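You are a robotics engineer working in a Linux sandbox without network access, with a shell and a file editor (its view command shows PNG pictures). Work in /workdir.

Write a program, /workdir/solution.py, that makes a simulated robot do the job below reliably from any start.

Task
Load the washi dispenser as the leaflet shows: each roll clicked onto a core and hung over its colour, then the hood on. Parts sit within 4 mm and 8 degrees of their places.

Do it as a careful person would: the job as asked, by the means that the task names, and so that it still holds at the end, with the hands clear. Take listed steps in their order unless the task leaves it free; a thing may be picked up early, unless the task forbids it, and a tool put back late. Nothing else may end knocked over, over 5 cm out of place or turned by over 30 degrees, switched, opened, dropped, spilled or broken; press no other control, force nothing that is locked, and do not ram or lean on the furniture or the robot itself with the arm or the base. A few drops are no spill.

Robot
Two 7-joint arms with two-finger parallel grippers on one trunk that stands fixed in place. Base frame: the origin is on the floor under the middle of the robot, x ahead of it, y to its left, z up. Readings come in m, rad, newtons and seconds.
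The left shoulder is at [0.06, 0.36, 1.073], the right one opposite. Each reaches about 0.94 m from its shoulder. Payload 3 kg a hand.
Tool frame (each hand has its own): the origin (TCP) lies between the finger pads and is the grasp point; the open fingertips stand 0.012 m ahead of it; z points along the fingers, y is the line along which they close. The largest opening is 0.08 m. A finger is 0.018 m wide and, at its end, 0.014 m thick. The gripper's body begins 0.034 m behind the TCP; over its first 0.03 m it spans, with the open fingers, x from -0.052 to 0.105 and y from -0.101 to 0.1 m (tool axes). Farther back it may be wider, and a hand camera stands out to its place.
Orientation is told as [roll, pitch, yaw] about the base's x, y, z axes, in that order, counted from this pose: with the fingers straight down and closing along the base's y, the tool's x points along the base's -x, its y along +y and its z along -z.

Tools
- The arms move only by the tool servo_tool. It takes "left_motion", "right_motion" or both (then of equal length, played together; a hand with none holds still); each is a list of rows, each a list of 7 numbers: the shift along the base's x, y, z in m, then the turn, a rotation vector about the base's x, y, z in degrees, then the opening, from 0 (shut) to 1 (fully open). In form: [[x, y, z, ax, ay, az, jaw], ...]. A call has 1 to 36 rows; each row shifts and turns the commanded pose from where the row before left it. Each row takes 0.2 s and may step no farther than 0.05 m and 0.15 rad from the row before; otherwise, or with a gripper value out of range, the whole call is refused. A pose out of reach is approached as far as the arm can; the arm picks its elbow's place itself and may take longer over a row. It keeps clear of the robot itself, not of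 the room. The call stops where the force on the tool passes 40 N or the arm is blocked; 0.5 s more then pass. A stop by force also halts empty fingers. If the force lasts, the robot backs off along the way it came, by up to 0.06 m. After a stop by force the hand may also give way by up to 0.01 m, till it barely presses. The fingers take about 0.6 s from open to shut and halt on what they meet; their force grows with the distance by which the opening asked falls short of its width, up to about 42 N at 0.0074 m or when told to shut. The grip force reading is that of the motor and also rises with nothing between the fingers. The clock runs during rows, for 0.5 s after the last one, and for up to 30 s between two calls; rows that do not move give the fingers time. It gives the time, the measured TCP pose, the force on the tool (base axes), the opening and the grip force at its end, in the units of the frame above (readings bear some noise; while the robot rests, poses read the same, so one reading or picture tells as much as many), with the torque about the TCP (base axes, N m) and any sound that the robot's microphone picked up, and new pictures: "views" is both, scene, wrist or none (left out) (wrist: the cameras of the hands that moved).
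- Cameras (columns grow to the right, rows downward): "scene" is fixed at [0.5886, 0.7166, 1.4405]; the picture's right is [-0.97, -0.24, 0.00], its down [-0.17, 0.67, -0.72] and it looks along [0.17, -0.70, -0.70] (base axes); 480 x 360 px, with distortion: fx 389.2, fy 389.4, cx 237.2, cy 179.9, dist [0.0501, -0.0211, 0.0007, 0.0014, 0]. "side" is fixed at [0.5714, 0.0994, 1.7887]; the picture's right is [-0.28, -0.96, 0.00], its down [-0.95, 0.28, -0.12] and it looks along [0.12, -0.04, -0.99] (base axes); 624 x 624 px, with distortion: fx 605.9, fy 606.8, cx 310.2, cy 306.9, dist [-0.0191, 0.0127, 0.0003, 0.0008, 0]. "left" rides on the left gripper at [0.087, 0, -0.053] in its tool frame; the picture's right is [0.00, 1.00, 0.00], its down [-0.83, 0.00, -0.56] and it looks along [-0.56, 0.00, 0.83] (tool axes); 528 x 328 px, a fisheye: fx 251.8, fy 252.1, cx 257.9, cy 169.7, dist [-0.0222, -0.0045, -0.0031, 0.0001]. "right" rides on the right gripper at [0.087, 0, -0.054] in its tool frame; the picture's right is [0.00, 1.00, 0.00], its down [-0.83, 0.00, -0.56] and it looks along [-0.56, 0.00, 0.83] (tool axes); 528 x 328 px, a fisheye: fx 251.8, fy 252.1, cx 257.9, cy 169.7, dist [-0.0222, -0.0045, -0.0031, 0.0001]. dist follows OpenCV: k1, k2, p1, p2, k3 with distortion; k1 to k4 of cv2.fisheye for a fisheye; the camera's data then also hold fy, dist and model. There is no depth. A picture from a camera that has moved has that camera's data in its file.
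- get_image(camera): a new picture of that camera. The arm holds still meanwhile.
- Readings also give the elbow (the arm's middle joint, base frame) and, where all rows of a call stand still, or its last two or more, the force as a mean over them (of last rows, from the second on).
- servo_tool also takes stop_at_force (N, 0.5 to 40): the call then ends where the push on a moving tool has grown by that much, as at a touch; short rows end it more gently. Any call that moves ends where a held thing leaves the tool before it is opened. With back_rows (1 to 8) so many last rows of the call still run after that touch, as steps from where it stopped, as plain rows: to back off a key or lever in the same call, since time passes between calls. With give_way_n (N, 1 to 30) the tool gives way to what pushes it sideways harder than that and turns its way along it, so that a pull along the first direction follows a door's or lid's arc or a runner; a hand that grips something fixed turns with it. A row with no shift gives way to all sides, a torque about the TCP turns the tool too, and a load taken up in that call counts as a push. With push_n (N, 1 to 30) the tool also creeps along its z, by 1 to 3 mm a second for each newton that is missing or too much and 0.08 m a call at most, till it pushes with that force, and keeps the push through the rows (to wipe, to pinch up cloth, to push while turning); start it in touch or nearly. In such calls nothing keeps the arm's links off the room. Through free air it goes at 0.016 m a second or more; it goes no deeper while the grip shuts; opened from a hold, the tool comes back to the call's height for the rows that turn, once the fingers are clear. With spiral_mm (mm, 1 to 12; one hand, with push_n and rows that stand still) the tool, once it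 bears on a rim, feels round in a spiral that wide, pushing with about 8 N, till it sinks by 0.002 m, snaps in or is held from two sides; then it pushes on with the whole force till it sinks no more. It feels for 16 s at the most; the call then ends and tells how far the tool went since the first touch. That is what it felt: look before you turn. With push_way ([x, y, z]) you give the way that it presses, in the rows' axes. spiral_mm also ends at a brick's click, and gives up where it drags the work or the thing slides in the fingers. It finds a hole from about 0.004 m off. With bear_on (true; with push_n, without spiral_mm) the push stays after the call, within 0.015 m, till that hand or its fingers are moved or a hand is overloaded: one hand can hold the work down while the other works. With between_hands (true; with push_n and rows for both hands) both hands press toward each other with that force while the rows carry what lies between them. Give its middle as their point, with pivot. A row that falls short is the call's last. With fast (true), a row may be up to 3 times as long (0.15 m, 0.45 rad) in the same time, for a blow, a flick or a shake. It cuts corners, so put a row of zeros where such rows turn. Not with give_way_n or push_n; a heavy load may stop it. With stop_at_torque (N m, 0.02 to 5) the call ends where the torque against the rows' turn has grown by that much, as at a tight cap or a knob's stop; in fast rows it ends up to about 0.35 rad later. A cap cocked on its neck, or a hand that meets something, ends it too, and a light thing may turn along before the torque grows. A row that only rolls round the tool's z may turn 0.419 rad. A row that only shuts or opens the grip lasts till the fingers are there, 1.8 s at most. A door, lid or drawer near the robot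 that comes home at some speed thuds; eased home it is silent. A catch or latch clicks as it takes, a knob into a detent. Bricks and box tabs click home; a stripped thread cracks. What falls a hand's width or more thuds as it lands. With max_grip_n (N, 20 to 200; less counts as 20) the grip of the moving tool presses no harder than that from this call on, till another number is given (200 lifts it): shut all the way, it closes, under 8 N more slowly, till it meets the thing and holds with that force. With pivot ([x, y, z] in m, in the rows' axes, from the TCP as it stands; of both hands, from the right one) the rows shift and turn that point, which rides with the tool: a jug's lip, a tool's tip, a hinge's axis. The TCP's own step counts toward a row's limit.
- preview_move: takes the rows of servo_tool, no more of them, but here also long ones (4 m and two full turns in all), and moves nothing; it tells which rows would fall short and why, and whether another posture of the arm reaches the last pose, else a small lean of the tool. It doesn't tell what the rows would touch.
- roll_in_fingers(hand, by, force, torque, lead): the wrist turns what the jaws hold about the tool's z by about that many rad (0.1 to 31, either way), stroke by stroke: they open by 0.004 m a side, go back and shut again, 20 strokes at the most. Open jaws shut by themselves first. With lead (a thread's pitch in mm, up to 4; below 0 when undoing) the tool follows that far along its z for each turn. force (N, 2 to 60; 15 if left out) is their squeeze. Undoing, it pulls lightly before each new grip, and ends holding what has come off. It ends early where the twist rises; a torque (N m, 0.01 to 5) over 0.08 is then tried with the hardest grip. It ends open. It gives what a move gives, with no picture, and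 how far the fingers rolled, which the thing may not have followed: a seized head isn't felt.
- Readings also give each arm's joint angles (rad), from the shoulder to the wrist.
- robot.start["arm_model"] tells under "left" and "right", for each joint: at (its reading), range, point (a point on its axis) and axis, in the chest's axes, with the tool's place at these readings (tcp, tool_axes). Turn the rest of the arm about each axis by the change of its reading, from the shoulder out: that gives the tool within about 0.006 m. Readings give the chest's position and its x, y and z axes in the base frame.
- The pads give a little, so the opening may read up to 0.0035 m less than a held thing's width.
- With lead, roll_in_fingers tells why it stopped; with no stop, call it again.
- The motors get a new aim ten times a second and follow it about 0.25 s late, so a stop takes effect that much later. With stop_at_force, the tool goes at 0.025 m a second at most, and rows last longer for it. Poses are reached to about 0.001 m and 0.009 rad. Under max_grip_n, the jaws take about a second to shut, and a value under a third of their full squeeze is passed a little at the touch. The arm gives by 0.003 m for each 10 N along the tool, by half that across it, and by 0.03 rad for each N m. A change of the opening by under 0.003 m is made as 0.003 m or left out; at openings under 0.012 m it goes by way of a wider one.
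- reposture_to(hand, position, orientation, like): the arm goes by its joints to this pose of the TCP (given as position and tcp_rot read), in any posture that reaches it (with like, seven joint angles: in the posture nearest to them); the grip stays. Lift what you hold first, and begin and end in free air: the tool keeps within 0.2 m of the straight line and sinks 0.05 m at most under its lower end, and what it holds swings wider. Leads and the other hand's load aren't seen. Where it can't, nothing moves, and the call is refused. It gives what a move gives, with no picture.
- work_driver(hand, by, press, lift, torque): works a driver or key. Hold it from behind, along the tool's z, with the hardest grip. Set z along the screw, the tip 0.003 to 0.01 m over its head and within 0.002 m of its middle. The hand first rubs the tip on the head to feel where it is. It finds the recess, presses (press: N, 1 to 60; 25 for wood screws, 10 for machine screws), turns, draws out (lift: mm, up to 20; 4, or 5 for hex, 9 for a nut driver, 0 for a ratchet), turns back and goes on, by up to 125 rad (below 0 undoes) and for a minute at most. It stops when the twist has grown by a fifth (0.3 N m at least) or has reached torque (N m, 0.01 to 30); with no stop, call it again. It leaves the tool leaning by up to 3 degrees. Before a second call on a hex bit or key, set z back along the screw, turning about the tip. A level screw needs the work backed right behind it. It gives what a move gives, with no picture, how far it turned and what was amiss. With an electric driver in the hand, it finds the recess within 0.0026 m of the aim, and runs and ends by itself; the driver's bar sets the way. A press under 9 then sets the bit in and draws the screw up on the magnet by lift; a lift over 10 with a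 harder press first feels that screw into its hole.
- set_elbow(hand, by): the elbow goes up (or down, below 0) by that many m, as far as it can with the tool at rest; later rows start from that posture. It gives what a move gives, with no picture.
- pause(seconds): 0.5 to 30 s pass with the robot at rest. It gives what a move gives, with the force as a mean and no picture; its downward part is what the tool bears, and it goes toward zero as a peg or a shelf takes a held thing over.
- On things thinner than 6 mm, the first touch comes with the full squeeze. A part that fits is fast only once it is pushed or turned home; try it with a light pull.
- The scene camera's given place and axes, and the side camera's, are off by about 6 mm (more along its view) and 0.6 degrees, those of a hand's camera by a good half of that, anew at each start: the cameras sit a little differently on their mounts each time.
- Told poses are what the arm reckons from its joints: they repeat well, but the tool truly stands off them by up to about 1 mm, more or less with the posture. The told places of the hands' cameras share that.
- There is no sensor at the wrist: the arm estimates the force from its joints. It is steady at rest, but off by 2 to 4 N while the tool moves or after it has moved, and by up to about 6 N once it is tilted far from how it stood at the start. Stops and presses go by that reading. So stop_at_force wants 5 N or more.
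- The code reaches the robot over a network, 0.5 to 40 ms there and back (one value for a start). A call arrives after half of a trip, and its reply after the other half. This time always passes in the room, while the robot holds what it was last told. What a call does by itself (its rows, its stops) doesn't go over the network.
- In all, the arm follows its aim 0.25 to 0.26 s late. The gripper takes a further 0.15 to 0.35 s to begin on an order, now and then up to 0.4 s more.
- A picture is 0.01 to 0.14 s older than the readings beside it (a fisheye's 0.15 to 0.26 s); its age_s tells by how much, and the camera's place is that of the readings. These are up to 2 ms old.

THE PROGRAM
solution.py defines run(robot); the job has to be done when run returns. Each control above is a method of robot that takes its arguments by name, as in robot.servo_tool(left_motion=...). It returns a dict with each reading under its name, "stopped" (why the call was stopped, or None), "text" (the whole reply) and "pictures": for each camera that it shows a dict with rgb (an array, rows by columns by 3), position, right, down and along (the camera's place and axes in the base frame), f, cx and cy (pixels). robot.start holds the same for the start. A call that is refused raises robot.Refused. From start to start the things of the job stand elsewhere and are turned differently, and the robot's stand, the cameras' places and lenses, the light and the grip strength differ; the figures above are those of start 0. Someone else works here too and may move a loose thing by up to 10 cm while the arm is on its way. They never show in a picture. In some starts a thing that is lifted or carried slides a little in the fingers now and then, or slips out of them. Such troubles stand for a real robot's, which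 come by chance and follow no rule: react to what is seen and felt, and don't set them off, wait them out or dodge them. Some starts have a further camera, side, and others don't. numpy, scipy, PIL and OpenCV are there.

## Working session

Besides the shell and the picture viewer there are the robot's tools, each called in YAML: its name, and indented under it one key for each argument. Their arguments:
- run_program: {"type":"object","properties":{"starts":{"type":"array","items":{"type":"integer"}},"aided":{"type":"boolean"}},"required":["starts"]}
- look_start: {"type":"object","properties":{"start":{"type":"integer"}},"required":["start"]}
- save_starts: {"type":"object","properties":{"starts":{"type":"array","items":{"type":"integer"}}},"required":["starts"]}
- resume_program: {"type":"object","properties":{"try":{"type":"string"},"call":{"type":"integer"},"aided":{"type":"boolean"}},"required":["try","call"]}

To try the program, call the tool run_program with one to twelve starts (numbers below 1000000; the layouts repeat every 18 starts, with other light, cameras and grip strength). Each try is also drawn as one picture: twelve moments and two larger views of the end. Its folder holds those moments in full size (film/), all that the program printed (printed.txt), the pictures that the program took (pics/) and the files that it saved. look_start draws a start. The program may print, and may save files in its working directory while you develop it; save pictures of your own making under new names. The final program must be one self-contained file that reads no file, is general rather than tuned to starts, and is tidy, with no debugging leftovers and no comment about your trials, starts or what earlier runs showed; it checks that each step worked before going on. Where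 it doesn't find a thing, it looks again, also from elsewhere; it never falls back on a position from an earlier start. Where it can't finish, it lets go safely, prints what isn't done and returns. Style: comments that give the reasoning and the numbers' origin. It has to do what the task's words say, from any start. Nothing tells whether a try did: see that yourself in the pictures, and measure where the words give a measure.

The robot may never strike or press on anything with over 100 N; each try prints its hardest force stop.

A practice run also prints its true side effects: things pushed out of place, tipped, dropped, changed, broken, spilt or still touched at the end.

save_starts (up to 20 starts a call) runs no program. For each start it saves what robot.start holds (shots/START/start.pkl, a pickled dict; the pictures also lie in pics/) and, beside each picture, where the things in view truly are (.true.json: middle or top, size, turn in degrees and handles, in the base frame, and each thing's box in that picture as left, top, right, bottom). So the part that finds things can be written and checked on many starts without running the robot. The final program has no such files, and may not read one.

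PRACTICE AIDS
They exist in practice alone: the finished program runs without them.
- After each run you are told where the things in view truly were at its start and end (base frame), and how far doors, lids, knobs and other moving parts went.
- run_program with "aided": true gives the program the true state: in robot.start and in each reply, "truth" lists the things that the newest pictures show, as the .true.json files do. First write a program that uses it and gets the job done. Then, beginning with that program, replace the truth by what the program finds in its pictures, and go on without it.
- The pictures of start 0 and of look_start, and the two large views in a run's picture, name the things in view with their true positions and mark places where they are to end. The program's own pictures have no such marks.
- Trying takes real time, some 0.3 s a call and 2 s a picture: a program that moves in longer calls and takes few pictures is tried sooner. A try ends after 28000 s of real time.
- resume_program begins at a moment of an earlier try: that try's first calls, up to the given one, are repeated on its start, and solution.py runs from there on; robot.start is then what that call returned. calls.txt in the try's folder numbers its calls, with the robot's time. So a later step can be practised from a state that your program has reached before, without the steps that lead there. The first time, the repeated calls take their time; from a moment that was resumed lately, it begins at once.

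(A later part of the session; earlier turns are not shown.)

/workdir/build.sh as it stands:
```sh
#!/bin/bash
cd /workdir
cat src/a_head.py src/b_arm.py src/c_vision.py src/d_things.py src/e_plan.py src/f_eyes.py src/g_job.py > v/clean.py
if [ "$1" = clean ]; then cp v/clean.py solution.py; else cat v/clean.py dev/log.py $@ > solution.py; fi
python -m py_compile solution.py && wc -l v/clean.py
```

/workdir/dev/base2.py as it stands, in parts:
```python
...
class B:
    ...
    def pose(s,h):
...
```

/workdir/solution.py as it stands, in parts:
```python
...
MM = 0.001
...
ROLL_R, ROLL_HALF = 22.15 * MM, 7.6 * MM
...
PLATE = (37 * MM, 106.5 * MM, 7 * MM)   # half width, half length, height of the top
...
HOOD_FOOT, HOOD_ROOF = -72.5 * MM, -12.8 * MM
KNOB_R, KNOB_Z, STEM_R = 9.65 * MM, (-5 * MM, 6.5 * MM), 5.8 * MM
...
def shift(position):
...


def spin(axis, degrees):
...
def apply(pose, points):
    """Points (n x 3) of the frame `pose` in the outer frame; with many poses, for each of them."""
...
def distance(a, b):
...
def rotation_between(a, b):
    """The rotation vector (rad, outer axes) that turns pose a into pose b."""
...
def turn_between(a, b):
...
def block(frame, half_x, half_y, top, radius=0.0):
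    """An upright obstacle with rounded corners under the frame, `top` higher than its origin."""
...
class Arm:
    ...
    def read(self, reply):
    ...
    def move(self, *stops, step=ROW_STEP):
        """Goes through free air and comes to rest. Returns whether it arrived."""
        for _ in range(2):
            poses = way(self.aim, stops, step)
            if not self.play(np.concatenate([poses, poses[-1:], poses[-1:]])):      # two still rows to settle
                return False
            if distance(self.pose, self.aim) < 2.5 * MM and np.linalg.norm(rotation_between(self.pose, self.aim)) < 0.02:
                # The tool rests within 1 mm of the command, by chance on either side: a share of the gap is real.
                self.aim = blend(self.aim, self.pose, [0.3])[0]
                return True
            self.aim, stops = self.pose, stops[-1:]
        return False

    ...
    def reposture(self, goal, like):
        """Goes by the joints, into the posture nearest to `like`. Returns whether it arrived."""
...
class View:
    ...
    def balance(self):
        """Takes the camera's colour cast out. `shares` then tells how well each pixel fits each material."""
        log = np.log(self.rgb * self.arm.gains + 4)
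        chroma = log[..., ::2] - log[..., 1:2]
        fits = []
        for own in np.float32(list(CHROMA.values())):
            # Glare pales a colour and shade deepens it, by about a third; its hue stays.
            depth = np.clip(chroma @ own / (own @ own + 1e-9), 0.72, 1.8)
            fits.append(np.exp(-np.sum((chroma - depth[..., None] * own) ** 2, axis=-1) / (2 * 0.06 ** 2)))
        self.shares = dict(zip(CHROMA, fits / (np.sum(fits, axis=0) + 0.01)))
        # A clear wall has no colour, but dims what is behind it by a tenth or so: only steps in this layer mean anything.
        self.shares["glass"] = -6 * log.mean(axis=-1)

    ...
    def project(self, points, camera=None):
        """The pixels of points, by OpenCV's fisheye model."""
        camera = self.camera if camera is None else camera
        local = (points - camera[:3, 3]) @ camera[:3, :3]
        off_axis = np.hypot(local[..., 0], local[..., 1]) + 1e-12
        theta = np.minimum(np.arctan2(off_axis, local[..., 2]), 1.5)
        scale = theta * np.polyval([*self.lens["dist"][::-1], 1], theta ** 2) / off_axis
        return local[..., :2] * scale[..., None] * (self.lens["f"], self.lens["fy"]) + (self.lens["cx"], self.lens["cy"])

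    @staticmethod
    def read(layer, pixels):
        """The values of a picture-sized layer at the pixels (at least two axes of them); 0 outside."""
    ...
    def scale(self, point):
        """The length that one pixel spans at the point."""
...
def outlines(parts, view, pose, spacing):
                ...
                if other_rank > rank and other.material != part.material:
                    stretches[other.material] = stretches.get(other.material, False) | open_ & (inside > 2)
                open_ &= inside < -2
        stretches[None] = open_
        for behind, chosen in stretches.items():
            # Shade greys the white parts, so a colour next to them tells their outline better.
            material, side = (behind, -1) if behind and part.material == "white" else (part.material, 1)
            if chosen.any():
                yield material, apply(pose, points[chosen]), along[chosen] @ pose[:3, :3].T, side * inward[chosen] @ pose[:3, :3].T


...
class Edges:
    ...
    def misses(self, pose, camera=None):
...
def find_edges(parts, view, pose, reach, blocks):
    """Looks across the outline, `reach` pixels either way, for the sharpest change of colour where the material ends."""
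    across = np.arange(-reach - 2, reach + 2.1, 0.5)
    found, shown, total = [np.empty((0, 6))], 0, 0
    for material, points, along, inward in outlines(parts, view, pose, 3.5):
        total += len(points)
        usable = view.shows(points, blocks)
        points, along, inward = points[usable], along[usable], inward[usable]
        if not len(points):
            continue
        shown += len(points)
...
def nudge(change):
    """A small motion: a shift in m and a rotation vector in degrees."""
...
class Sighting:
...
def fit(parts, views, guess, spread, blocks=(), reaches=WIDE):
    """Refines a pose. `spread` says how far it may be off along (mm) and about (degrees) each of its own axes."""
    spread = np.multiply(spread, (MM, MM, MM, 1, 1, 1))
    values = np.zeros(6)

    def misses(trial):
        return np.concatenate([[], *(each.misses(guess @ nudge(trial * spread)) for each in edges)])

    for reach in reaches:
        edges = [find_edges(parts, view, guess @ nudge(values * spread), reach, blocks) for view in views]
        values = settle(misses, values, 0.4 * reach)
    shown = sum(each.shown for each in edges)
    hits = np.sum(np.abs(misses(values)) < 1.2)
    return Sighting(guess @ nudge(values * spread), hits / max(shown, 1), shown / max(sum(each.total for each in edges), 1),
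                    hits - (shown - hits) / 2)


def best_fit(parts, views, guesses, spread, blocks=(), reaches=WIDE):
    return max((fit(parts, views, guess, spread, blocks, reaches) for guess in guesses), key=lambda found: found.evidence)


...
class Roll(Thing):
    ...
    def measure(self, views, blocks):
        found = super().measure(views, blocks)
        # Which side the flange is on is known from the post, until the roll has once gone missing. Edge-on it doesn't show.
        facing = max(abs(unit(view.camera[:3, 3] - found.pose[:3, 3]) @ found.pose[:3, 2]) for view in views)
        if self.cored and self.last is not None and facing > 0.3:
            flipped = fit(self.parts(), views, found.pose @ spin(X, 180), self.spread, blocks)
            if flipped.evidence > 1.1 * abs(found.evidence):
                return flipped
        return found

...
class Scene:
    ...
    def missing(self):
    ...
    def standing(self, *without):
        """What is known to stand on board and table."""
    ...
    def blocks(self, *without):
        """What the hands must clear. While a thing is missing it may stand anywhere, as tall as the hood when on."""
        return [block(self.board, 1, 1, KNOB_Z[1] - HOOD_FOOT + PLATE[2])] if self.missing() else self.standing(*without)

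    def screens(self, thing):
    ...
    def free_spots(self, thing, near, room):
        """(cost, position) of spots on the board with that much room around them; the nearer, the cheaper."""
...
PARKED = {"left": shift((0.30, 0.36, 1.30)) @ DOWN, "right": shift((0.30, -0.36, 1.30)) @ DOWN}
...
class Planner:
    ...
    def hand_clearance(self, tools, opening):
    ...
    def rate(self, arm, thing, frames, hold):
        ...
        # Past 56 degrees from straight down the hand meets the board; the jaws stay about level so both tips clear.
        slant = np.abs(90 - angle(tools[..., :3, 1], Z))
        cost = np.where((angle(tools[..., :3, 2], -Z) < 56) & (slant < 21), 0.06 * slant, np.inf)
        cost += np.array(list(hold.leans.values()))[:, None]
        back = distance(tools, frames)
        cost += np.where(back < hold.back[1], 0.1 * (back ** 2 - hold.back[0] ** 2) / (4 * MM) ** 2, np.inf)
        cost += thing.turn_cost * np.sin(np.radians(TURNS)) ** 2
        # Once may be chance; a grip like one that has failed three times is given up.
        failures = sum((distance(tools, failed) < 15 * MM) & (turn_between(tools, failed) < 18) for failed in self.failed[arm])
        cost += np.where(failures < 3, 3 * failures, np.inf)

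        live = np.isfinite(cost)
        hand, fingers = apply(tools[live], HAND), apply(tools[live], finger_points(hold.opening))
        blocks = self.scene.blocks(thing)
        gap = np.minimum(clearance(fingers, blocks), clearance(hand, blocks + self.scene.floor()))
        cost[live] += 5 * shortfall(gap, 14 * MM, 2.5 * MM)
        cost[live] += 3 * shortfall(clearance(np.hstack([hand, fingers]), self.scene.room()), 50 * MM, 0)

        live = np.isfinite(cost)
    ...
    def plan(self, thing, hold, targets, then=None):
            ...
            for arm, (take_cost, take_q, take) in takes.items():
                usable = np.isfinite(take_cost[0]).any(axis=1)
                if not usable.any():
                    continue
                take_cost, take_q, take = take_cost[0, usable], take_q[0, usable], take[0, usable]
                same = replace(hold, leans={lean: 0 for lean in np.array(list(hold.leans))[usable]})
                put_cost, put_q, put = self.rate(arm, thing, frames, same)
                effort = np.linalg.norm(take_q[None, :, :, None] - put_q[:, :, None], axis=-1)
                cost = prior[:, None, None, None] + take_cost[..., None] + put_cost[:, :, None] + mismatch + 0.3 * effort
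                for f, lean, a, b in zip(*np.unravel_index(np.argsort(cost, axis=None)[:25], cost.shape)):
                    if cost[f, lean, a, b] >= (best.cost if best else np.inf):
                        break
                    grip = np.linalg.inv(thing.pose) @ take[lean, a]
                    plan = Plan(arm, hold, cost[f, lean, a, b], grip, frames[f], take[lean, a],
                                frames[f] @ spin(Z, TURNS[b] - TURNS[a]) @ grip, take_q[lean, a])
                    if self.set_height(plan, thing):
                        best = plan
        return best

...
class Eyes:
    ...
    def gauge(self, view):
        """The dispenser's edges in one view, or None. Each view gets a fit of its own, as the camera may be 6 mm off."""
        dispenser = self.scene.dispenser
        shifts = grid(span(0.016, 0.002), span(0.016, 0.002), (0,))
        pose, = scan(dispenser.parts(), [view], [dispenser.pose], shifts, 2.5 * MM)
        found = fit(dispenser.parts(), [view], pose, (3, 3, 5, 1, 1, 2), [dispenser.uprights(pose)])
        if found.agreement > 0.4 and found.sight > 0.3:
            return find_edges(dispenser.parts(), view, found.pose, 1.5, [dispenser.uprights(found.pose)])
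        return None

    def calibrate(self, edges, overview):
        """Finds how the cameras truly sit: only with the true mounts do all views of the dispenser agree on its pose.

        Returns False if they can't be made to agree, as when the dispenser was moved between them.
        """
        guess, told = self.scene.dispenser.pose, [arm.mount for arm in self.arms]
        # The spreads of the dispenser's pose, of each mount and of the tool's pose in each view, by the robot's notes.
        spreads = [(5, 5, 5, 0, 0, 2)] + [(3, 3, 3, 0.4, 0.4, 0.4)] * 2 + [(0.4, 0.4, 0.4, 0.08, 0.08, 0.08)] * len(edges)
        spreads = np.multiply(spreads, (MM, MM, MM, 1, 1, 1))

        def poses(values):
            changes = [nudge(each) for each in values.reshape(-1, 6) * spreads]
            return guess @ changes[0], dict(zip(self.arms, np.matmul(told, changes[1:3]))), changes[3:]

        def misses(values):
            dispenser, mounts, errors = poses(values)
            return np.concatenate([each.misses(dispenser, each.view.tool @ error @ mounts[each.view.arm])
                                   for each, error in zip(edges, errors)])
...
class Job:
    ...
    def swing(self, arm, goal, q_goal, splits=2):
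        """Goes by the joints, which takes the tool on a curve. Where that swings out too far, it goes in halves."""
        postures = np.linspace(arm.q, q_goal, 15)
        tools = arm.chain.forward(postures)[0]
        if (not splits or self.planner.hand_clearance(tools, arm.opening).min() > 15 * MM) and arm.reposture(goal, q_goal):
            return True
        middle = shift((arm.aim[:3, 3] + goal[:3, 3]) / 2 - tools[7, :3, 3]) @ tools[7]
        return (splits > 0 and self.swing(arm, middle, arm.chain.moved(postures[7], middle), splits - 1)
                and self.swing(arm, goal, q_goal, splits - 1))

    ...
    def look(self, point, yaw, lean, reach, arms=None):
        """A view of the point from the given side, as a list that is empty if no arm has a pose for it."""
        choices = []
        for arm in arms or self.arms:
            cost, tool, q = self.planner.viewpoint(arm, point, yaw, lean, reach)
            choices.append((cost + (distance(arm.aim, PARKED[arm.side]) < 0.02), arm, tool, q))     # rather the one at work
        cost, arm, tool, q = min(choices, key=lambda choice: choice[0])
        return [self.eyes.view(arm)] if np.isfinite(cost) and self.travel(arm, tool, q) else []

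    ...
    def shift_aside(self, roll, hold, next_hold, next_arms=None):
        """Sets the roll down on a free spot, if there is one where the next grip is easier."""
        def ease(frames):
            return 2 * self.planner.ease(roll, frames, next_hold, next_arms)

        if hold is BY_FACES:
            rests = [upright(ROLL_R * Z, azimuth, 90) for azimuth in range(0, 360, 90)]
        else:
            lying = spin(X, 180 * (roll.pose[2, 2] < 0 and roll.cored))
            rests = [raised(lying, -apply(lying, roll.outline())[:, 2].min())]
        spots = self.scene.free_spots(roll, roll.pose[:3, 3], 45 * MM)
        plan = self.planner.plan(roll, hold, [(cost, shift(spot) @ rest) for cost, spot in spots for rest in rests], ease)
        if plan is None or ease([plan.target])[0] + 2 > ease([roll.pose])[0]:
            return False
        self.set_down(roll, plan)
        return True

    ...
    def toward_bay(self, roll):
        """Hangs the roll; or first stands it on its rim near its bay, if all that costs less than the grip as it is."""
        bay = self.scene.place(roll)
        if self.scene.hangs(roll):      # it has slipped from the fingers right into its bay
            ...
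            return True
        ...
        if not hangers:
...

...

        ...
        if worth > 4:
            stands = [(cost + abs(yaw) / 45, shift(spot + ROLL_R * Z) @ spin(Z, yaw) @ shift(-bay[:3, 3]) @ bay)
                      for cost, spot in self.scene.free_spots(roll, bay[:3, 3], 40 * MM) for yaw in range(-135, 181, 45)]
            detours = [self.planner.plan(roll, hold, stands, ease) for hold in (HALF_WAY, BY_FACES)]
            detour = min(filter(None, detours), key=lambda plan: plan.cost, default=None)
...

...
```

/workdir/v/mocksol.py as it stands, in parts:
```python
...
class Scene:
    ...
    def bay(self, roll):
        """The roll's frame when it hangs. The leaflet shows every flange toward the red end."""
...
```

```bash
cd /workdir && cp solution.py v/before_wrap.py && cat > v/wrap.py <<'EOF'
import glob
subs = [
("""            if distance(self.pose, self.aim) < 2.5 * MM and np.linalg.norm(rotation_between(self.pose, self.aim)) < 0.02:
""",
"""            turned = np.linalg.norm(rotation_between(self.pose, self.aim))
            if distance(self.pose, self.aim) < 2.5 * MM and turned < 0.02:
"""),
("""        # A clear wall has no colour, but dims what is behind it by a tenth or so: only steps in this layer mean anything.
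""",
"""        # A clear wall has no colour, but dims what is behind it by a tenth or so: only steps in this layer count.
"""),
("""        return local[..., :2] * scale[..., None] * (self.lens["f"], self.lens["fy"]) + (self.lens["cx"], self.lens["cy"])
""",
"""        lens = self.lens
        return local[..., :2] * scale[..., None] * (lens["f"], lens["fy"]) + (lens["cx"], lens["cy"])
"""),
("""                yield material, apply(pose, points[chosen]), along[chosen] @ pose[:3, :3].T, side * inward[chosen] @ pose[:3, :3].T
""",
"""                axes = pose[:3, :3].T
                yield material, apply(pose, points[chosen]), along[chosen] @ axes, side * inward[chosen] @ axes
"""),
('''    """Looks across the outline, `reach` pixels either way, for the sharpest change of colour where the material ends."""
''',
'''    """Looks `reach` pixels to either side of the outline for the sharpest change of colour where a material ends."""
'''),
("""    shown = sum(each.shown for each in edges)
    hits = np.sum(np.abs(misses(values)) < 1.2)
    return Sighting(guess @ nudge(values * spread), hits / max(shown, 1), shown / max(sum(each.total for each in edges), 1),
                    hits - (shown - hits) / 2)
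""",
"""    shown, total = sum(each.shown for each in edges), sum(each.total for each in edges)
    hits = np.sum(np.abs(misses(values)) < 1.2)
    evidence = hits - (shown - hits) / 2
    return Sighting(guess @ nudge(values * spread), hits / max(shown, 1), shown / max(total, 1), evidence)
"""),
("""    return max((fit(parts, views, guess, spread, blocks, reaches) for guess in guesses), key=lambda found: found.evidence)
""",
"""    sightings = [fit(parts, views, guess, spread, blocks, reaches) for guess in guesses]
    return max(sightings, key=lambda found: found.evidence)
"""),
("""        # Which side the flange is on is known from the post, until the roll has once gone missing. Edge-on it doesn't show.
""",
"""        # The flange's side is known from the post, until the roll has once gone missing. Edge-on it doesn't show.
"""),
("""        return [block(self.board, 1, 1, KNOB_Z[1] - HOOD_FOOT + PLATE[2])] if self.missing() else self.standing(*without)
""",
"""        if self.missing():
            return [block(self.board, 1, 1, KNOB_Z[1] - HOOD_FOOT + PLATE[2])]
        return self.standing(*without)
"""),
("""        failures = sum((distance(tools, failed) < 15 * MM) & (turn_between(tools, failed) < 18) for failed in self.failed[arm])
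""",
"""        failures = sum((distance(tools, failed) < 15 * MM) & (turn_between(tools, failed) < 18)
                       for failed in self.failed[arm])
"""),
("""                cost = prior[:, None, None, None] + take_cost[..., None] + put_cost[:, :, None] + mismatch + 0.3 * effort
""",
"""                cost = prior[:, None, None, None] + take_cost[..., None] + put_cost[:, :, None] + mismatch
                cost += 0.3 * effort
"""),
('''        """The dispenser's edges in one view, or None. Each view gets a fit of its own, as the camera may be 6 mm off."""
''',
'''        """The dispenser's edges in one view, or None. Each view gets its own fit, as the camera may be 6 mm off."""
'''),
("""        spreads = [(5, 5, 5, 0, 0, 2)] + [(3, 3, 3, 0.4, 0.4, 0.4)] * 2 + [(0.4, 0.4, 0.4, 0.08, 0.08, 0.08)] * len(edges)
""",
"""        spreads = [(5, 5, 5, 0, 0, 2)] + [(3, 3, 3, 0.4, 0.4, 0.4)] * 2
        spreads += [(0.4, 0.4, 0.4, 0.08, 0.08, 0.08)] * len(edges)
"""),
("""        if (not splits or self.planner.hand_clearance(tools, arm.opening).min() > 15 * MM) and arm.reposture(goal, q_goal):
""",
"""        clear = not splits or self.planner.hand_clearance(tools, arm.opening).min() > 15 * MM
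        if clear and arm.reposture(goal, q_goal):
"""),
("""            choices.append((cost + (distance(arm.aim, PARKED[arm.side]) < 0.02), arm, tool, q))     # rather the one at work
""",
"""            resting = distance(arm.aim, PARKED[arm.side]) < 0.02
            choices.append((cost + resting, arm, tool, q))      # rather the arm that is at work already
"""),
("""        plan = self.planner.plan(roll, hold, [(cost, shift(spot) @ rest) for cost, spot in spots for rest in rests], ease)
""",
"""        targets = [(cost, shift(spot) @ rest) for cost, spot in spots for rest in rests]
        plan = self.planner.plan(roll, hold, targets, ease)
"""),
("""            stands = [(cost + abs(yaw) / 45, shift(spot + ROLL_R * Z) @ spin(Z, yaw) @ shift(-bay[:3, 3]) @ bay)
                      for cost, spot in self.scene.free_spots(roll, bay[:3, 3], 40 * MM) for yaw in range(-135, 181, 45)]
""",
"""            spots = self.scene.free_spots(roll, bay[:3, 3], 40 * MM)
            stands = [(cost + abs(yaw) / 45, shift(spot + ROLL_R * Z) @ spin(Z, yaw) @ shift(-bay[:3, 3]) @ bay)
                      for cost, spot in spots for yaw in range(-135, 181, 45)]
"""),
]
files = {f: open(f).read() for f in glob.glob('src/*.py')}
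for old, new in subs:
    hit = [f for f, t in files.items() if old in t]
    assert len(hit) == 1 and files[hit[0]].count(old) == 1, old
    files[hit[0]] = files[hit[0]].replace(old, new)
for f, t in files.items():
    open(f, 'w').write(t)
EOF
python3 v/wrap.py && ./build.sh clean && awk 'length>120{print FILENAME": "FNR": "length}' solution.py; python3 -c "import solution" && diff v/before_wrap.py solution.py | wc -l; cp solution.py v/final_candidate1.py
```

```text
1697 v/clean.py
88
```

run_program:
  starts: [100,101,102,103,104,105,106,107,108,109,110,111]
  aided: false

```text
start 100: the program ran to its end; ended at 711 s after 389 calls; force stops 0; side effects: none; picture: runs/024_start100/film.png
truly, at the start (base frame, m): tape core middle [0.59, 0.24, 0.79], turned 90.0 degrees; tape core middle [0.59, 0.318, 0.79], turned 90.0 degrees; tape core middle [0.59, 0.396, 0.79], turned 90.0 degrees; tape core middle [0.68, 0.24, 0.79], turned 90.0 degrees; tape core middle [0.68, 0.318, 0.79], turned 90.0 degrees; tape core middle [0.68, 0.396, 0.79], turned 90.0 degrees; dust hood middle [0.491, 0.003, 0.788], turned -75.0 degrees; red washi roll middle [0.792, 0.154, 0.756], turned 180.0 degrees; orange washi roll middle [0.741, -0.113, 0.756], turned -170.0 degrees; yellow washi roll middle [0.665, -0.165, 0.756], turned 139.0 degrees; green washi roll middle [0.68, -0.246, 0.756], turned 90.0 degrees; blue washi roll middle [0.554, -0.172, 0.756], turned 116.0 degrees; purple washi roll middle [0.827, -0.017, 0.747], turned 86.0 degrees; washi dispenser middle [0.64, 0.075, 0.772], turned -90.0 degrees; loading board middle [0.64, 0.075, 0.76], turned -90.0 degrees
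truly, at the end (base frame, m): tape core middle [0.639, 0.153, 0.786], turned 0.0 degrees; tape core middle [0.639, 0.091, 0.786], turned 0.0 degrees; tape core middle [0.64, -0.002, 0.786], turned -180.0 degrees; tape core middle [0.639, 0.122, 0.786], turned 180.0 degrees; tape core middle [0.639, 0.06, 0.786], turned 0.0 degrees; tape core middle [0.639, 0.029, 0.786], turned -180.0 degrees; dust hood middle [0.639, 0.075, 0.795], turned -90.0 degrees; red washi roll middle [0.639, 0.153, 0.786], turned 0.0 degrees; orange washi roll middle [0.639, 0.122, 0.786], turned 180.0 degrees; yellow washi roll middle [0.639, 0.091, 0.786], turned 0.0 degrees; green washi roll middle [0.639, 0.06, 0.786], turned -180.0 degrees; blue washi roll middle [0.639, 0.029, 0.786], turned -180.0 degrees; purple washi roll middle [0.64, -0.002, 0.786], turned -180.0 degrees

start 101: the program ran to its end; ended at 618 s after 341 calls; force stops 0; side effects: none; picture: runs/024_start101/film.png
truly, at the start (base frame, m): tape core middle [0.59, 0.24, 0.79], turned 90.0 degrees; tape core middle [0.59, 0.318, 0.79], turned 90.0 degrees; tape core middle [0.59, 0.396, 0.79], turned 90.0 degrees; tape core middle [0.68, 0.24, 0.79], turned 90.0 degrees; tape core middle [0.68, 0.318, 0.79], turned 90.0 degrees; tape core middle [0.68, 0.396, 0.79], turned 90.0 degrees; dust hood middle [0.775, 0.171, 0.788], turned 76.0 degrees; red washi roll middle [0.511, 0.095, 0.756], turned 119.0 degrees; orange washi roll middle [0.762, -0.092, 0.756], turned 99.0 degrees; yellow washi roll middle [0.542, -0.219, 0.756], turned 80.0 degrees; green washi roll middle [0.68, -0.246, 0.756], turned 90.0 degrees; blue washi roll middle [0.553, 0.022, 0.756], turned 23.0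 degrees; purple washi roll middle [0.497, -0.089, 0.756], turned 45.0 degrees; washi dispenser middle [0.64, 0.075, 0.772], turned -90.0 degrees; loading board middle [0.64, 0.075, 0.76], turned -90.0 degrees
truly, at the end (base frame, m): tape core middle [0.64, 0.153, 0.786], turned 1.0 degrees; tape core middle [0.64, 0.091, 0.786], turned 0.0 degrees; tape core middle [0.639, -0.002, 0.786], turned -180.0 degrees; tape core middle [0.64, 0.121, 0.786], turned 0.0 degrees; tape core middle [0.64, 0.059, 0.786], turned -180.0 degrees; tape core middle [0.64, 0.028, 0.786], turned 180.0 degrees; dust hood middle [0.64, 0.075, 0.795], turned 90.0 degrees; red washi roll middle [0.64, 0.153, 0.786], turned 1.0 degrees; orange washi roll middle [0.64, 0.121, 0.786], turned 0.0 degrees; yellow washi roll middle [0.64, 0.091, 0.786], turned 0.0 degrees; green washi roll middle [0.64, 0.059, 0.786], turned -180.0 degrees; blue washi roll middle [0.64, 0.028, 0.786], turned 0.0 degrees; purple washi roll middle [0.639, -0.002, 0.786], turned -180.0 degrees

start 102: the program ran to its end; ended at 620 s after 347 calls; force stops 0; side effects: none; picture: runs/024_start102/film.png
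truly, at the start (base frame, m): tape core middle [0.54, 0.19, 0.79], turned 90.0 degrees; tape core middle [0.54, 0.268, 0.79], turned 90.0 degrees; tape core middle [0.54, 0.346, 0.79], turned 90.0 degrees; tape core middle [0.63, 0.19, 0.79], turned 90.0 degrees; tape core middle [0.63, 0.268, 0.79], turned 90.0 degrees; tape core middle [0.63, 0.346, 0.79], turned 90.0 degrees; dust hood middle [0.7, 0.025, 0.788], turned -90.0 degrees; red washi roll middle [0.467, -0.034, 0.756], turned 53.0 degrees; orange washi roll middle [0.539, -0.43, 0.747], turned 141.0 degrees; yellow washi roll middle [0.717, -0.151, 0.756], turned -110.0 degrees; green washi roll middle [0.63, -0.296, 0.756], turned 90.0 degrees; blue washi roll middle [0.462, -0.159, 0.756], turned 152.0 degrees; purple washi roll middle [0.493, -0.245, 0.756], turned -100.0 degrees; washi dispenser middle [0.59, 0.025, 0.772], turned -90.0 degrees; loading board middle [0.59, 0.025, 0.76], turned -90.0 degrees
truly, at the end (base frame, m): tape core middle [0.589, 0.102, 0.786], turned 0.0 degrees; tape core middle [0.589, 0.04, 0.786], turned 0.0 degrees; tape core middle [0.589, -0.022, 0.786], turned 0.0 degrees; tape core middle [0.589, 0.07, 0.786], turned 0.0 degrees; tape core middle [0.589, 0.009, 0.786], turned 0.0 degrees; tape core middle [0.589, -0.054, 0.786], turned 180.0 degrees; dust hood middle [0.589, 0.024, 0.795], turned -90.0 degrees; red washi roll middle [0.589, 0.102, 0.786], turned 0.0 degrees; orange washi roll middle [0.589, 0.07, 0.786], turned -180.0 degrees; yellow washi roll middle [0.589, 0.04, 0.786], turned 180.0 degrees; green washi roll middle [0.589, 0.009, 0.786], turned 0.0 degrees; blue washi roll middle [0.589, -0.022, 0.786], turned 0.0 degrees; purple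 washi roll middle [0.589, -0.054, 0.786], turned 0.0 degrees

start 103: the program ran to its end; ended at 664 s after 354 calls; force stops 0; side effects: none; picture: runs/024_start103/film.png
truly, at the start (base frame, m): tape core middle [0.49, 0.14, 0.79], turned 90.0 degrees; tape core middle [0.49, 0.218, 0.79], turned 90.0 degrees; tape core middle [0.49, 0.296, 0.79], turned 90.0 degrees; tape core middle [0.58, 0.14, 0.79], turned 90.0 degrees; tape core middle [0.58, 0.218, 0.79], turned 90.0 degrees; tape core middle [0.58, 0.296, 0.79], turned 90.0 degrees; dust hood middle [0.734, -0.112, 0.784], turned 89.0 degrees; red washi roll middle [0.505, -0.299, 0.756], turned 141.0 degrees; orange washi roll middle [0.453, 0.058, 0.756], turned 56.0 degrees; yellow washi roll middle [0.399, -0.195, 0.756], turned -151.0 degrees; green washi roll middle [0.58, -0.346, 0.756], turned 90.0 degrees; blue washi roll middle [0.401, -0.379, 0.756], turned 123.0 degrees; purple washi roll middle [0.616, -0.444, 0.747], turned -38.0 degrees; washi dispenser middle [0.54, -0.025, 0.772], turned -90.0 degrees; loading board middle [0.54, -0.025, 0.76], turned -90.0 degrees; dispenser leaflet middle [0.929, 0.001, 0.873], turned -82.0 degrees
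truly, at the end (base frame, m): tape core middle [0.541, 0.022, 0.786], turned -180.0 degrees; tape core middle [0.54, -0.01, 0.786], turned 0.0 degrees; tape core middle [0.54, -0.071, 0.786], turned 0.0 degrees; tape core middle [0.54, 0.053, 0.786], turned 180.0 degrees; tape core middle [0.541, -0.041, 0.786], turned 0.0 degrees; tape core middle [0.54, -0.103, 0.786], turned -180.0 degrees; dust hood middle [0.54, -0.025, 0.795], turned 90.0 degrees; red washi roll middle [0.54, 0.053, 0.786], turned 0.0 degrees; orange washi roll middle [0.541, 0.022, 0.786], turned -180.0 degrees; yellow washi roll middle [0.54, -0.01, 0.786], turned -180.0 degrees; green washi roll middle [0.541, -0.041, 0.786], turned 0.0 degrees; blue washi roll middle [0.54, -0.071, 0.786], turned 0.0 degrees; purple washi roll middle [0.54, -0.103, 0.786], turned 0.0 degrees

start 104: the program ran to its end; ended at 837 s after 412 calls; force stops 0; side effects: none; picture: runs/024_start104/film.png
truly, at the start (base frame, m): tape core middle [0.69, 0.19, 0.79], turned 90.0 degrees; tape core middle [0.69, 0.268, 0.79], turned 90.0 degrees; tape core middle [0.69, 0.346, 0.79], turned 90.0 degrees; tape core middle [0.78, 0.19, 0.79], turned 90.0 degrees; tape core middle [0.78, 0.268, 0.79], turned 90.0 degrees; tape core middle [0.78, 0.346, 0.79], turned 90.0 degrees; dust hood middle [0.6, 0.019, 0.788], turned 99.0 degrees; red washi roll middle [0.811, -0.125, 0.756], turned 177.0 degrees; orange washi roll middle [0.72, -0.234, 0.756], turned -90.0 degrees; yellow washi roll middle [0.87, -0.257, 0.756], turned -128.0 degrees; green washi roll middle [0.78, -0.296, 0.756], turned 90.0 degrees; blue washi roll middle [0.627, -0.395, 0.747], turned -36.0 degrees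; purple washi roll middle [0.649, -0.308, 0.756], turned 67.0 degrees; washi dispenser middle [0.74, 0.025, 0.772], turned -90.0 degrees; loading board middle [0.74, 0.025, 0.76], turned -90.0 degrees
truly, at the end (base frame, m): tape core middle [0.741, 0.103, 0.786], turned 0.0 degrees; tape core middle [0.741, 0.042, 0.786], turned 0.0 degrees; tape core middle [0.74, -0.02, 0.786], turned 0.0 degrees; tape core middle [0.74, 0.072, 0.786], turned 0.0 degrees; tape core middle [0.74, 0.01, 0.786], turned 0.0 degrees; tape core middle [0.741, -0.051, 0.786], turned 180.0 degrees; dust hood middle [0.741, 0.026, 0.795], turned 90.0 degrees; red washi roll middle [0.741, 0.103, 0.786], turned 180.0 degrees; orange washi roll middle [0.74, 0.072, 0.786], turned 180.0 degrees; yellow washi roll middle [0.741, 0.042, 0.786], turned 180.0 degrees; green washi roll middle [0.74, 0.01, 0.786], turned -180.0 degrees; blue washi roll middle [0.74, -0.02, 0.786], turned 0.0 degrees; purple washi roll middle [0.741, -0.051, 0.786], turned 180.0 degrees

start 105: the program ran to its end; ended at 581 s after 328 calls; force stops 0; side effects: none; picture: runs/024_start105/film.png
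truly, at the start (base frame, m): tape core middle [0.59, 0.24, 0.79], turned 90.0 degrees; tape core middle [0.59, 0.318, 0.79], turned 90.0 degrees; tape core middle [0.59, 0.396, 0.79], turned 90.0 degrees; tape core middle [0.68, 0.24, 0.79], turned 90.0 degrees; tape core middle [0.68, 0.318, 0.79], turned 90.0 degrees; tape core middle [0.68, 0.396, 0.79], turned 90.0 degrees; dust hood middle [0.537, 0.088, 0.788], turned 99.0 degrees; red washi roll middle [0.788, -0.089, 0.756], turned 92.0 degrees; orange washi roll middle [0.841, -0.192, 0.747], turned 99.0 degrees; yellow washi roll middle [0.531, -0.251, 0.756], turned 46.0 degrees; green washi roll middle [0.68, -0.246, 0.756], turned 90.0 degrees; blue washi roll middle [0.67, -0.158, 0.756], turned -50.0 degrees; purple washi roll middle [0.611, -0.082, 0.756], turned -118.0 degrees; washi dispenser middle [0.64, 0.075, 0.772], turned -90.0 degrees; loading board middle [0.64, 0.075, 0.76], turned -90.0 degrees
truly, at the end (base frame, m): tape core middle [0.639, 0.121, 0.786], turned -180.0 degrees; tape core middle [0.639, 0.09, 0.786], turned 0.0 degrees; tape core middle [0.639, -0.003, 0.786], turned 180.0 degrees; tape core middle [0.639, 0.152, 0.786], turned -180.0 degrees; tape core middle [0.639, 0.059, 0.786], turned 0.0 degrees; tape core middle [0.639, 0.028, 0.786], turned 180.0 degrees; dust hood middle [0.639, 0.075, 0.795], turned 90.0 degrees; red washi roll middle [0.639, 0.152, 0.786], turned -180.0 degrees; orange washi roll middle [0.639, 0.121, 0.786], turned -180.0 degrees; yellow washi roll middle [0.639, 0.09, 0.786], turned 0.0 degrees; green washi roll middle [0.639, 0.059, 0.786], turned 0.0 degrees; blue washi roll middle [0.639, 0.028, 0.786], turned 0.0 degrees; purple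 washi roll middle [0.639, -0.003, 0.786], turned 0.0 degrees

start 106: the program ran to its end; ended at 620 s after 343 calls; force stops 0; side effects: none; picture: runs/024_start106/film.png
truly, at the start (base frame, m): tape core middle [0.59, 0.24, 0.79], turned 90.0 degrees; tape core middle [0.59, 0.318, 0.79], turned 90.0 degrees; tape core middle [0.59, 0.396, 0.79], turned 90.0 degrees; tape core middle [0.68, 0.24, 0.79], turned 90.0 degrees; tape core middle [0.68, 0.318, 0.79], turned 90.0 degrees; tape core middle [0.68, 0.396, 0.79], turned 90.0 degrees; dust hood middle [0.81, 0.159, 0.787], turned -112.0 degrees; red washi roll middle [0.803, -0.003, 0.754], turned 77.0 degrees; orange washi roll middle [0.549, 0.209, 0.756], turned -84.0 degrees; yellow washi roll middle [0.537, 0.061, 0.756], turned 174.0 degrees; green washi roll middle [0.68, -0.246, 0.756], turned 90.0 degrees; blue washi roll middle [0.509, -0.145, 0.756], turned 134.0 degrees; purple washi roll middle [0.496, -0.029, 0.756], turned 82.0 degrees; washi dispenser middle [0.64, 0.075, 0.772], turned -90.0 degrees; loading board middle [0.64, 0.075, 0.76], turned -90.0 degrees
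truly, at the end (base frame, m): tape core middle [0.64, 0.153, 0.786], turned 0.0 degrees; tape core middle [0.64, 0.091, 0.786], turned 0.0 degrees; tape core middle [0.64, -0.002, 0.786], turned 180.0 degrees; tape core middle [0.64, 0.122, 0.786], turned 0.0 degrees; tape core middle [0.64, 0.059, 0.786], turned 0.0 degrees; tape core middle [0.64, 0.028, 0.786], turned 180.0 degrees; dust hood middle [0.64, 0.076, 0.795], turned -90.0 degrees; red washi roll middle [0.64, 0.153, 0.786], turned 0.0 degrees; orange washi roll middle [0.64, 0.122, 0.786], turned 180.0 degrees; yellow washi roll middle [0.64, 0.091, 0.786], turned 0.0 degrees; green washi roll middle [0.64, 0.059, 0.786], turned -180.0 degrees; blue washi roll middle [0.64, 0.028, 0.786], turned 180.0 degrees; purple washi roll middle [0.64, -0.002, 0.786], turned 180.0 degrees

start 107: the program ran to its end; ended at 772 s after 420 calls; force stops 0; side effects: none; picture: runs/024_start107/film.png
truly, at the start (base frame, m): tape core middle [0.64, 0.24, 0.79], turned 90.0 degrees; tape core middle [0.64, 0.318, 0.79], turned 90.0 degrees; tape core middle [0.64, 0.396, 0.79], turned 90.0 degrees; tape core middle [0.73, 0.24, 0.79], turned 90.0 degrees; tape core middle [0.73, 0.318, 0.79], turned 90.0 degrees; tape core middle [0.73, 0.396, 0.79], turned 90.0 degrees; dust hood middle [0.836, 0.072, 0.788], turned -111.0 degrees; red washi roll middle [0.596, 0.05, 0.756], turned -34.0 degrees; orange washi roll middle [0.571, 0.191, 0.756], turned 10.0 degrees; yellow washi roll middle [0.706, -0.351, 0.747], turned -23.0 degrees; green washi roll middle [0.73, -0.246, 0.756], turned 90.0 degrees; blue washi roll middle [0.837, -0.313, 0.747], turned -152.0 degrees; purple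 washi roll middle [0.804, -0.091, 0.756], turned -65.0 degrees; washi dispenser middle [0.69, 0.075, 0.772], turned -90.0 degrees; loading board middle [0.69, 0.075, 0.76], turned -90.0 degrees
truly, at the end (base frame, m): tape core middle [0.689, 0.153, 0.786], turned 0.0 degrees; tape core middle [0.689, 0.091, 0.786], turned 0.0 degrees; tape core middle [0.69, -0.003, 0.786], turned -180.0 degrees; tape core middle [0.689, 0.121, 0.786], turned -180.0 degrees; tape core middle [0.69, 0.059, 0.786], turned 0.0 degrees; tape core middle [0.689, 0.028, 0.786], turned -180.0 degrees; dust hood middle [0.688, 0.075, 0.795], turned -90.0 degrees; red washi roll middle [0.689, 0.153, 0.786], turned 180.0 degrees; orange washi roll middle [0.689, 0.121, 0.786], turned 0.0 degrees; yellow washi roll middle [0.689, 0.091, 0.786], turned 180.0 degrees; green washi roll middle [0.69, 0.059, 0.786], turned 0.0 degrees; blue washi roll middle [0.689, 0.028, 0.786], turned -180.0 degrees; purple washi roll middle [0.69, -0.003, 0.786], turned 0.0 degrees

start 108: the program ran to its end; ended at 689 s after 381 calls; force stops 0; side effects: none; picture: runs/024_start108/film.png
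truly, at the start (base frame, m): tape core middle [0.69, 0.24, 0.79], turned 90.0 degrees; tape core middle [0.69, 0.318, 0.79], turned 90.0 degrees; tape core middle [0.69, 0.396, 0.79], turned 90.0 degrees; tape core middle [0.78, 0.24, 0.79], turned 90.0 degrees; tape core middle [0.78, 0.318, 0.79], turned 90.0 degrees; tape core middle [0.78, 0.396, 0.79], turned 90.0 degrees; dust hood middle [0.878, 0.101, 0.788], turned 58.0 degrees; red washi roll middle [0.855, -0.088, 0.756], turned 124.0 degrees; orange washi roll middle [0.674, -0.352, 0.747], turned -109.0 degrees; yellow washi roll middle [0.776, -0.146, 0.756], turned -117.0 degrees; green washi roll middle [0.78, -0.246, 0.756], turned 90.0 degrees; blue washi roll middle [0.598, -0.209, 0.756], turned -77.0 degrees; purple washi roll middle [0.64, -0.013, 0.756], turned 176.0 degrees; washi dispenser middle [0.74, 0.075, 0.772], turned -90.0 degrees; loading board middle [0.74, 0.075, 0.76], turned -90.0 degrees
truly, at the end (base frame, m): tape core middle [0.74, 0.152, 0.786], turned 0.0 degrees; tape core middle [0.74, 0.09, 0.786], turned 0.0 degrees; tape core middle [0.739, -0.003, 0.786], turned -180.0 degrees; tape core middle [0.739, 0.121, 0.786], turned 0.0 degrees; tape core middle [0.739, 0.059, 0.786], turned 0.0 degrees; tape core middle [0.74, 0.028, 0.786], turned -180.0 degrees; dust hood middle [0.74, 0.075, 0.795], turned 90.0 degrees; red washi roll middle [0.74, 0.152, 0.786], turned 0.0 degrees; orange washi roll middle [0.739, 0.121, 0.786], turned 0.0 degrees; yellow washi roll middle [0.74, 0.09, 0.786], turned -180.0 degrees; green washi roll middle [0.739, 0.059, 0.786], turned -180.0 degrees; blue washi roll middle [0.74, 0.028, 0.786], turned 0.0 degrees; purple washi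 roll middle [0.739, -0.003, 0.786], turned -180.0 degrees

start 109: the program ran to its end; ended at 582 s after 326 calls; force stops 0; side effects: none; picture: runs/024_start109/film.png
truly, at the start (base frame, m): tape core middle [0.54, 0.19, 0.79], turned 90.0 degrees; tape core middle [0.54, 0.268, 0.79], turned 90.0 degrees; tape core middle [0.54, 0.346, 0.79], turned 90.0 degrees; tape core middle [0.63, 0.19, 0.79], turned 90.0 degrees; tape core middle [0.63, 0.268, 0.79], turned 90.0 degrees; tape core middle [0.63, 0.346, 0.79], turned 90.0 degrees; dust hood middle [0.772, 0.068, 0.786], turned 75.0 degrees; red washi roll middle [0.681, -0.231, 0.756], turned -135.0 degrees; orange washi roll middle [0.512, -0.235, 0.756], turned 10.0 degrees; yellow washi roll middle [0.475, -0.404, 0.747], turned 27.0 degrees; green washi roll middle [0.63, -0.296, 0.756], turned 90.0 degrees; blue washi roll middle [0.445, -0.067, 0.756], turned -129.0 degrees; purple washi roll middle [0.444, -0.215, 0.756], turned -25.0 degrees; washi dispenser middle [0.59, 0.025, 0.772], turned -90.0 degrees; loading board middle [0.59, 0.025, 0.76], turned -90.0 degrees
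truly, at the end (base frame, m): tape core middle [0.59, 0.103, 0.786], turned 0.0 degrees; tape core middle [0.591, 0.041, 0.786], turned 0.0 degrees; tape core middle [0.591, -0.022, 0.786], turned 1.0 degrees; tape core middle [0.591, 0.071, 0.786], turned 0.0 degrees; tape core middle [0.591, 0.009, 0.786], turned 0.0 degrees; tape core middle [0.59, -0.053, 0.786], turned -180.0 degrees; dust hood middle [0.59, 0.025, 0.795], turned 90.0 degrees; red washi roll middle [0.59, 0.103, 0.786], turned -180.0 degrees; orange washi roll middle [0.591, 0.071, 0.786], turned 0.0 degrees; yellow washi roll middle [0.591, 0.041, 0.786], turned 0.0 degrees; green washi roll middle [0.591, 0.009, 0.786], turned 0.0 degrees; blue washi roll middle [0.591, -0.022, 0.786], turned 1.0 degrees; purple washi roll middle [0.59, -0.053, 0.786], turned 0.0 degrees

start 110: the program ran to its end; ended at 630 s after 357 calls; force stops 0; side effects: none; picture: runs/024_start110/film.png
truly, at the start (base frame, m): tape core middle [0.59, 0.24, 0.79], turned 90.0 degrees; tape core middle [0.59, 0.318, 0.79], turned 90.0 degrees; tape core middle [0.59, 0.396, 0.79], turned 90.0 degrees; tape core middle [0.68, 0.24, 0.79], turned 90.0 degrees; tape core middle [0.68, 0.318, 0.79], turned 90.0 degrees; tape core middle [0.68, 0.396, 0.79], turned 90.0 degrees; dust hood middle [0.817, -0.132, 0.786], turned 84.0 degrees; red washi roll middle [0.77, 0.096, 0.756], turned 63.0 degrees; orange washi roll middle [0.549, -0.235, 0.756], turned 71.0 degrees; yellow washi roll middle [0.659, -0.177, 0.756], turned 22.0 degrees; green washi roll middle [0.68, -0.246, 0.756], turned 90.0 degrees; blue washi roll middle [0.56, 0.098, 0.756], turned -29.0 degrees; purple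 washi roll middle [0.602, -0.383, 0.747], turned 82.0 degrees; washi dispenser middle [0.64, 0.075, 0.772], turned -90.0 degrees; loading board middle [0.64, 0.075, 0.76], turned -90.0 degrees
truly, at the end (base frame, m): tape core middle [0.641, 0.153, 0.786], turned 0.0 degrees; tape core middle [0.641, 0.09, 0.786], turned 0.0 degrees; tape core middle [0.641, -0.002, 0.786], turned 180.0 degrees; tape core middle [0.641, 0.121, 0.786], turned 0.0 degrees; tape core middle [0.641, 0.059, 0.786], turned 0.0 degrees; tape core middle [0.641, 0.029, 0.786], turned 180.0 degrees; dust hood middle [0.642, 0.076, 0.795], turned 90.0 degrees; red washi roll middle [0.641, 0.153, 0.786], turned 0.0 degrees; orange washi roll middle [0.641, 0.121, 0.786], turned 180.0 degrees; yellow washi roll middle [0.641, 0.09, 0.786], turned 0.0 degrees; green washi roll middle [0.641, 0.059, 0.786], turned 0.0 degrees; blue washi roll middle [0.641, 0.029, 0.786], turned 0.0 degrees; purple washi roll middle [0.641, -0.002, 0.786], turned 180.0 degrees

start 111: the program ran to its end; ended at 612 s after 337 calls; force stops 0; side effects: none; picture: runs/024_start111/film.png
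truly, at the start (base frame, m): tape core middle [0.54, 0.14, 0.79], turned 90.0 degrees; tape core middle [0.54, 0.218, 0.79], turned 90.0 degrees; tape core middle [0.54, 0.296, 0.79], turned 90.0 degrees; tape core middle [0.63, 0.14, 0.79], turned 90.0 degrees; tape core middle [0.63, 0.218, 0.79], turned 90.0 degrees; tape core middle [0.63, 0.296, 0.79], turned 90.0 degrees; dust hood middle [0.464, 0.053, 0.788], turned -92.0 degrees; red washi roll middle [0.468, -0.204, 0.756], turned -81.0 degrees; orange washi roll middle [0.695, -0.168, 0.756], turned 65.0 degrees; yellow washi roll middle [0.52, -0.271, 0.756], turned -73.0 degrees; green washi roll middle [0.63, -0.346, 0.756], turned 90.0 degrees; blue washi roll middle [0.696, -0.243, 0.756], turned -23.0 degrees; purple washi roll middle [0.61, -0.483, 0.747], turned 175.0 degrees; washi dispenser middle [0.59, -0.025, 0.772], turned -90.0 degrees; loading board middle [0.59, -0.025, 0.76], turned -90.0 degrees
truly, at the end (base frame, m): tape core middle [0.59, -0.01, 0.786], turned -180.0 degrees; tape core middle [0.59, -0.041, 0.786], turned -180.0 degrees; tape core middle [0.59, -0.072, 0.786], turned 180.0 degrees; tape core middle [0.59, 0.053, 0.786], turned -180.0 degrees; tape core middle [0.59, 0.022, 0.786], turned 180.0 degrees; tape core middle [0.59, -0.103, 0.786], turned 180.0 degrees; dust hood middle [0.59, -0.025, 0.795], turned -90.0 degrees; red washi roll middle [0.59, 0.053, 0.786], turned 0.0 degrees; orange washi roll middle [0.59, 0.022, 0.786], turned 180.0 degrees; yellow washi roll middle [0.59, -0.01, 0.786], turned 0.0 degrees; green washi roll middle [0.59, -0.041, 0.786], turned -180.0 degrees; blue washi roll middle [0.59, -0.072, 0.786], turned 0.0 degrees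; purple washi roll middle [0.59, -0.103, 0.786], turned 0.0 degrees
```

```bash
cd /workdir && for d in runs/024_start*; do echo "$d: $(wc -c < $d/printed.txt) bytes printed; snaps $(grep -c -i snap $d/calls.txt); thud $(grep -c -i thud $d/calls.txt); left $(grep -c -i 'left the tool' $d/calls.txt)"; done; ls runs/024_start104; head -20 runs/024_start104/calls.txt | cut -c1-200; cat runs/024_start104/printed.txt | head
```

```text
runs/024_start100: 0 bytes printed; snaps 0; thud 0; left 0
runs/024_start101: 0 bytes printed; snaps 0; thud 0; left 0
runs/024_start102: 0 bytes printed; snaps 0; thud 0; left 0
runs/024_start103: 0 bytes printed; snaps 0; thud 0; left 0
runs/024_start104: 0 bytes printed; snaps 0; thud 0; left 0
runs/024_start105: 0 bytes printed; snaps 0; thud 0; left 0
runs/024_start106: 0 bytes printed; snaps 0; thud 0; left 0
runs/024_start107: 0 bytes printed; snaps 0; thud 0; left 0
runs/024_start108: 0 bytes printed; snaps 0; thud 0; left 0
runs/024_start109: 0 bytes printed; snaps 0; thud 0; left 0
runs/024_start110: 0 bytes printed; snaps 0; thud 0; left 0
runs/024_start111: 0 bytes printed; snaps 0; thud 0; left 0
calls.txt
film
film.png
pics
printed.txt
solution.py
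1 2.4 s servo_tool
2 4.3 s servo_tool
3 4.4 s get_image
4 4.5 s get_image
5 7.1 s servo_tool
6 9.1 s reposture_to
7 13.1 s servo_tool
8 13.1 s get_image
9 16.0 s servo_tool
10 16.0 s get_image
11 18.9 s servo_tool
12 18.9 s get_image
13 22.8 s servo_tool
14 22.9 s get_image
15 26.6 s servo_tool
16 26.6 s get_image
17 29.7 s servo_tool
18 29.8 s get_image
19 31.4 s servo_tool
20 35.1 s reposture_to
```

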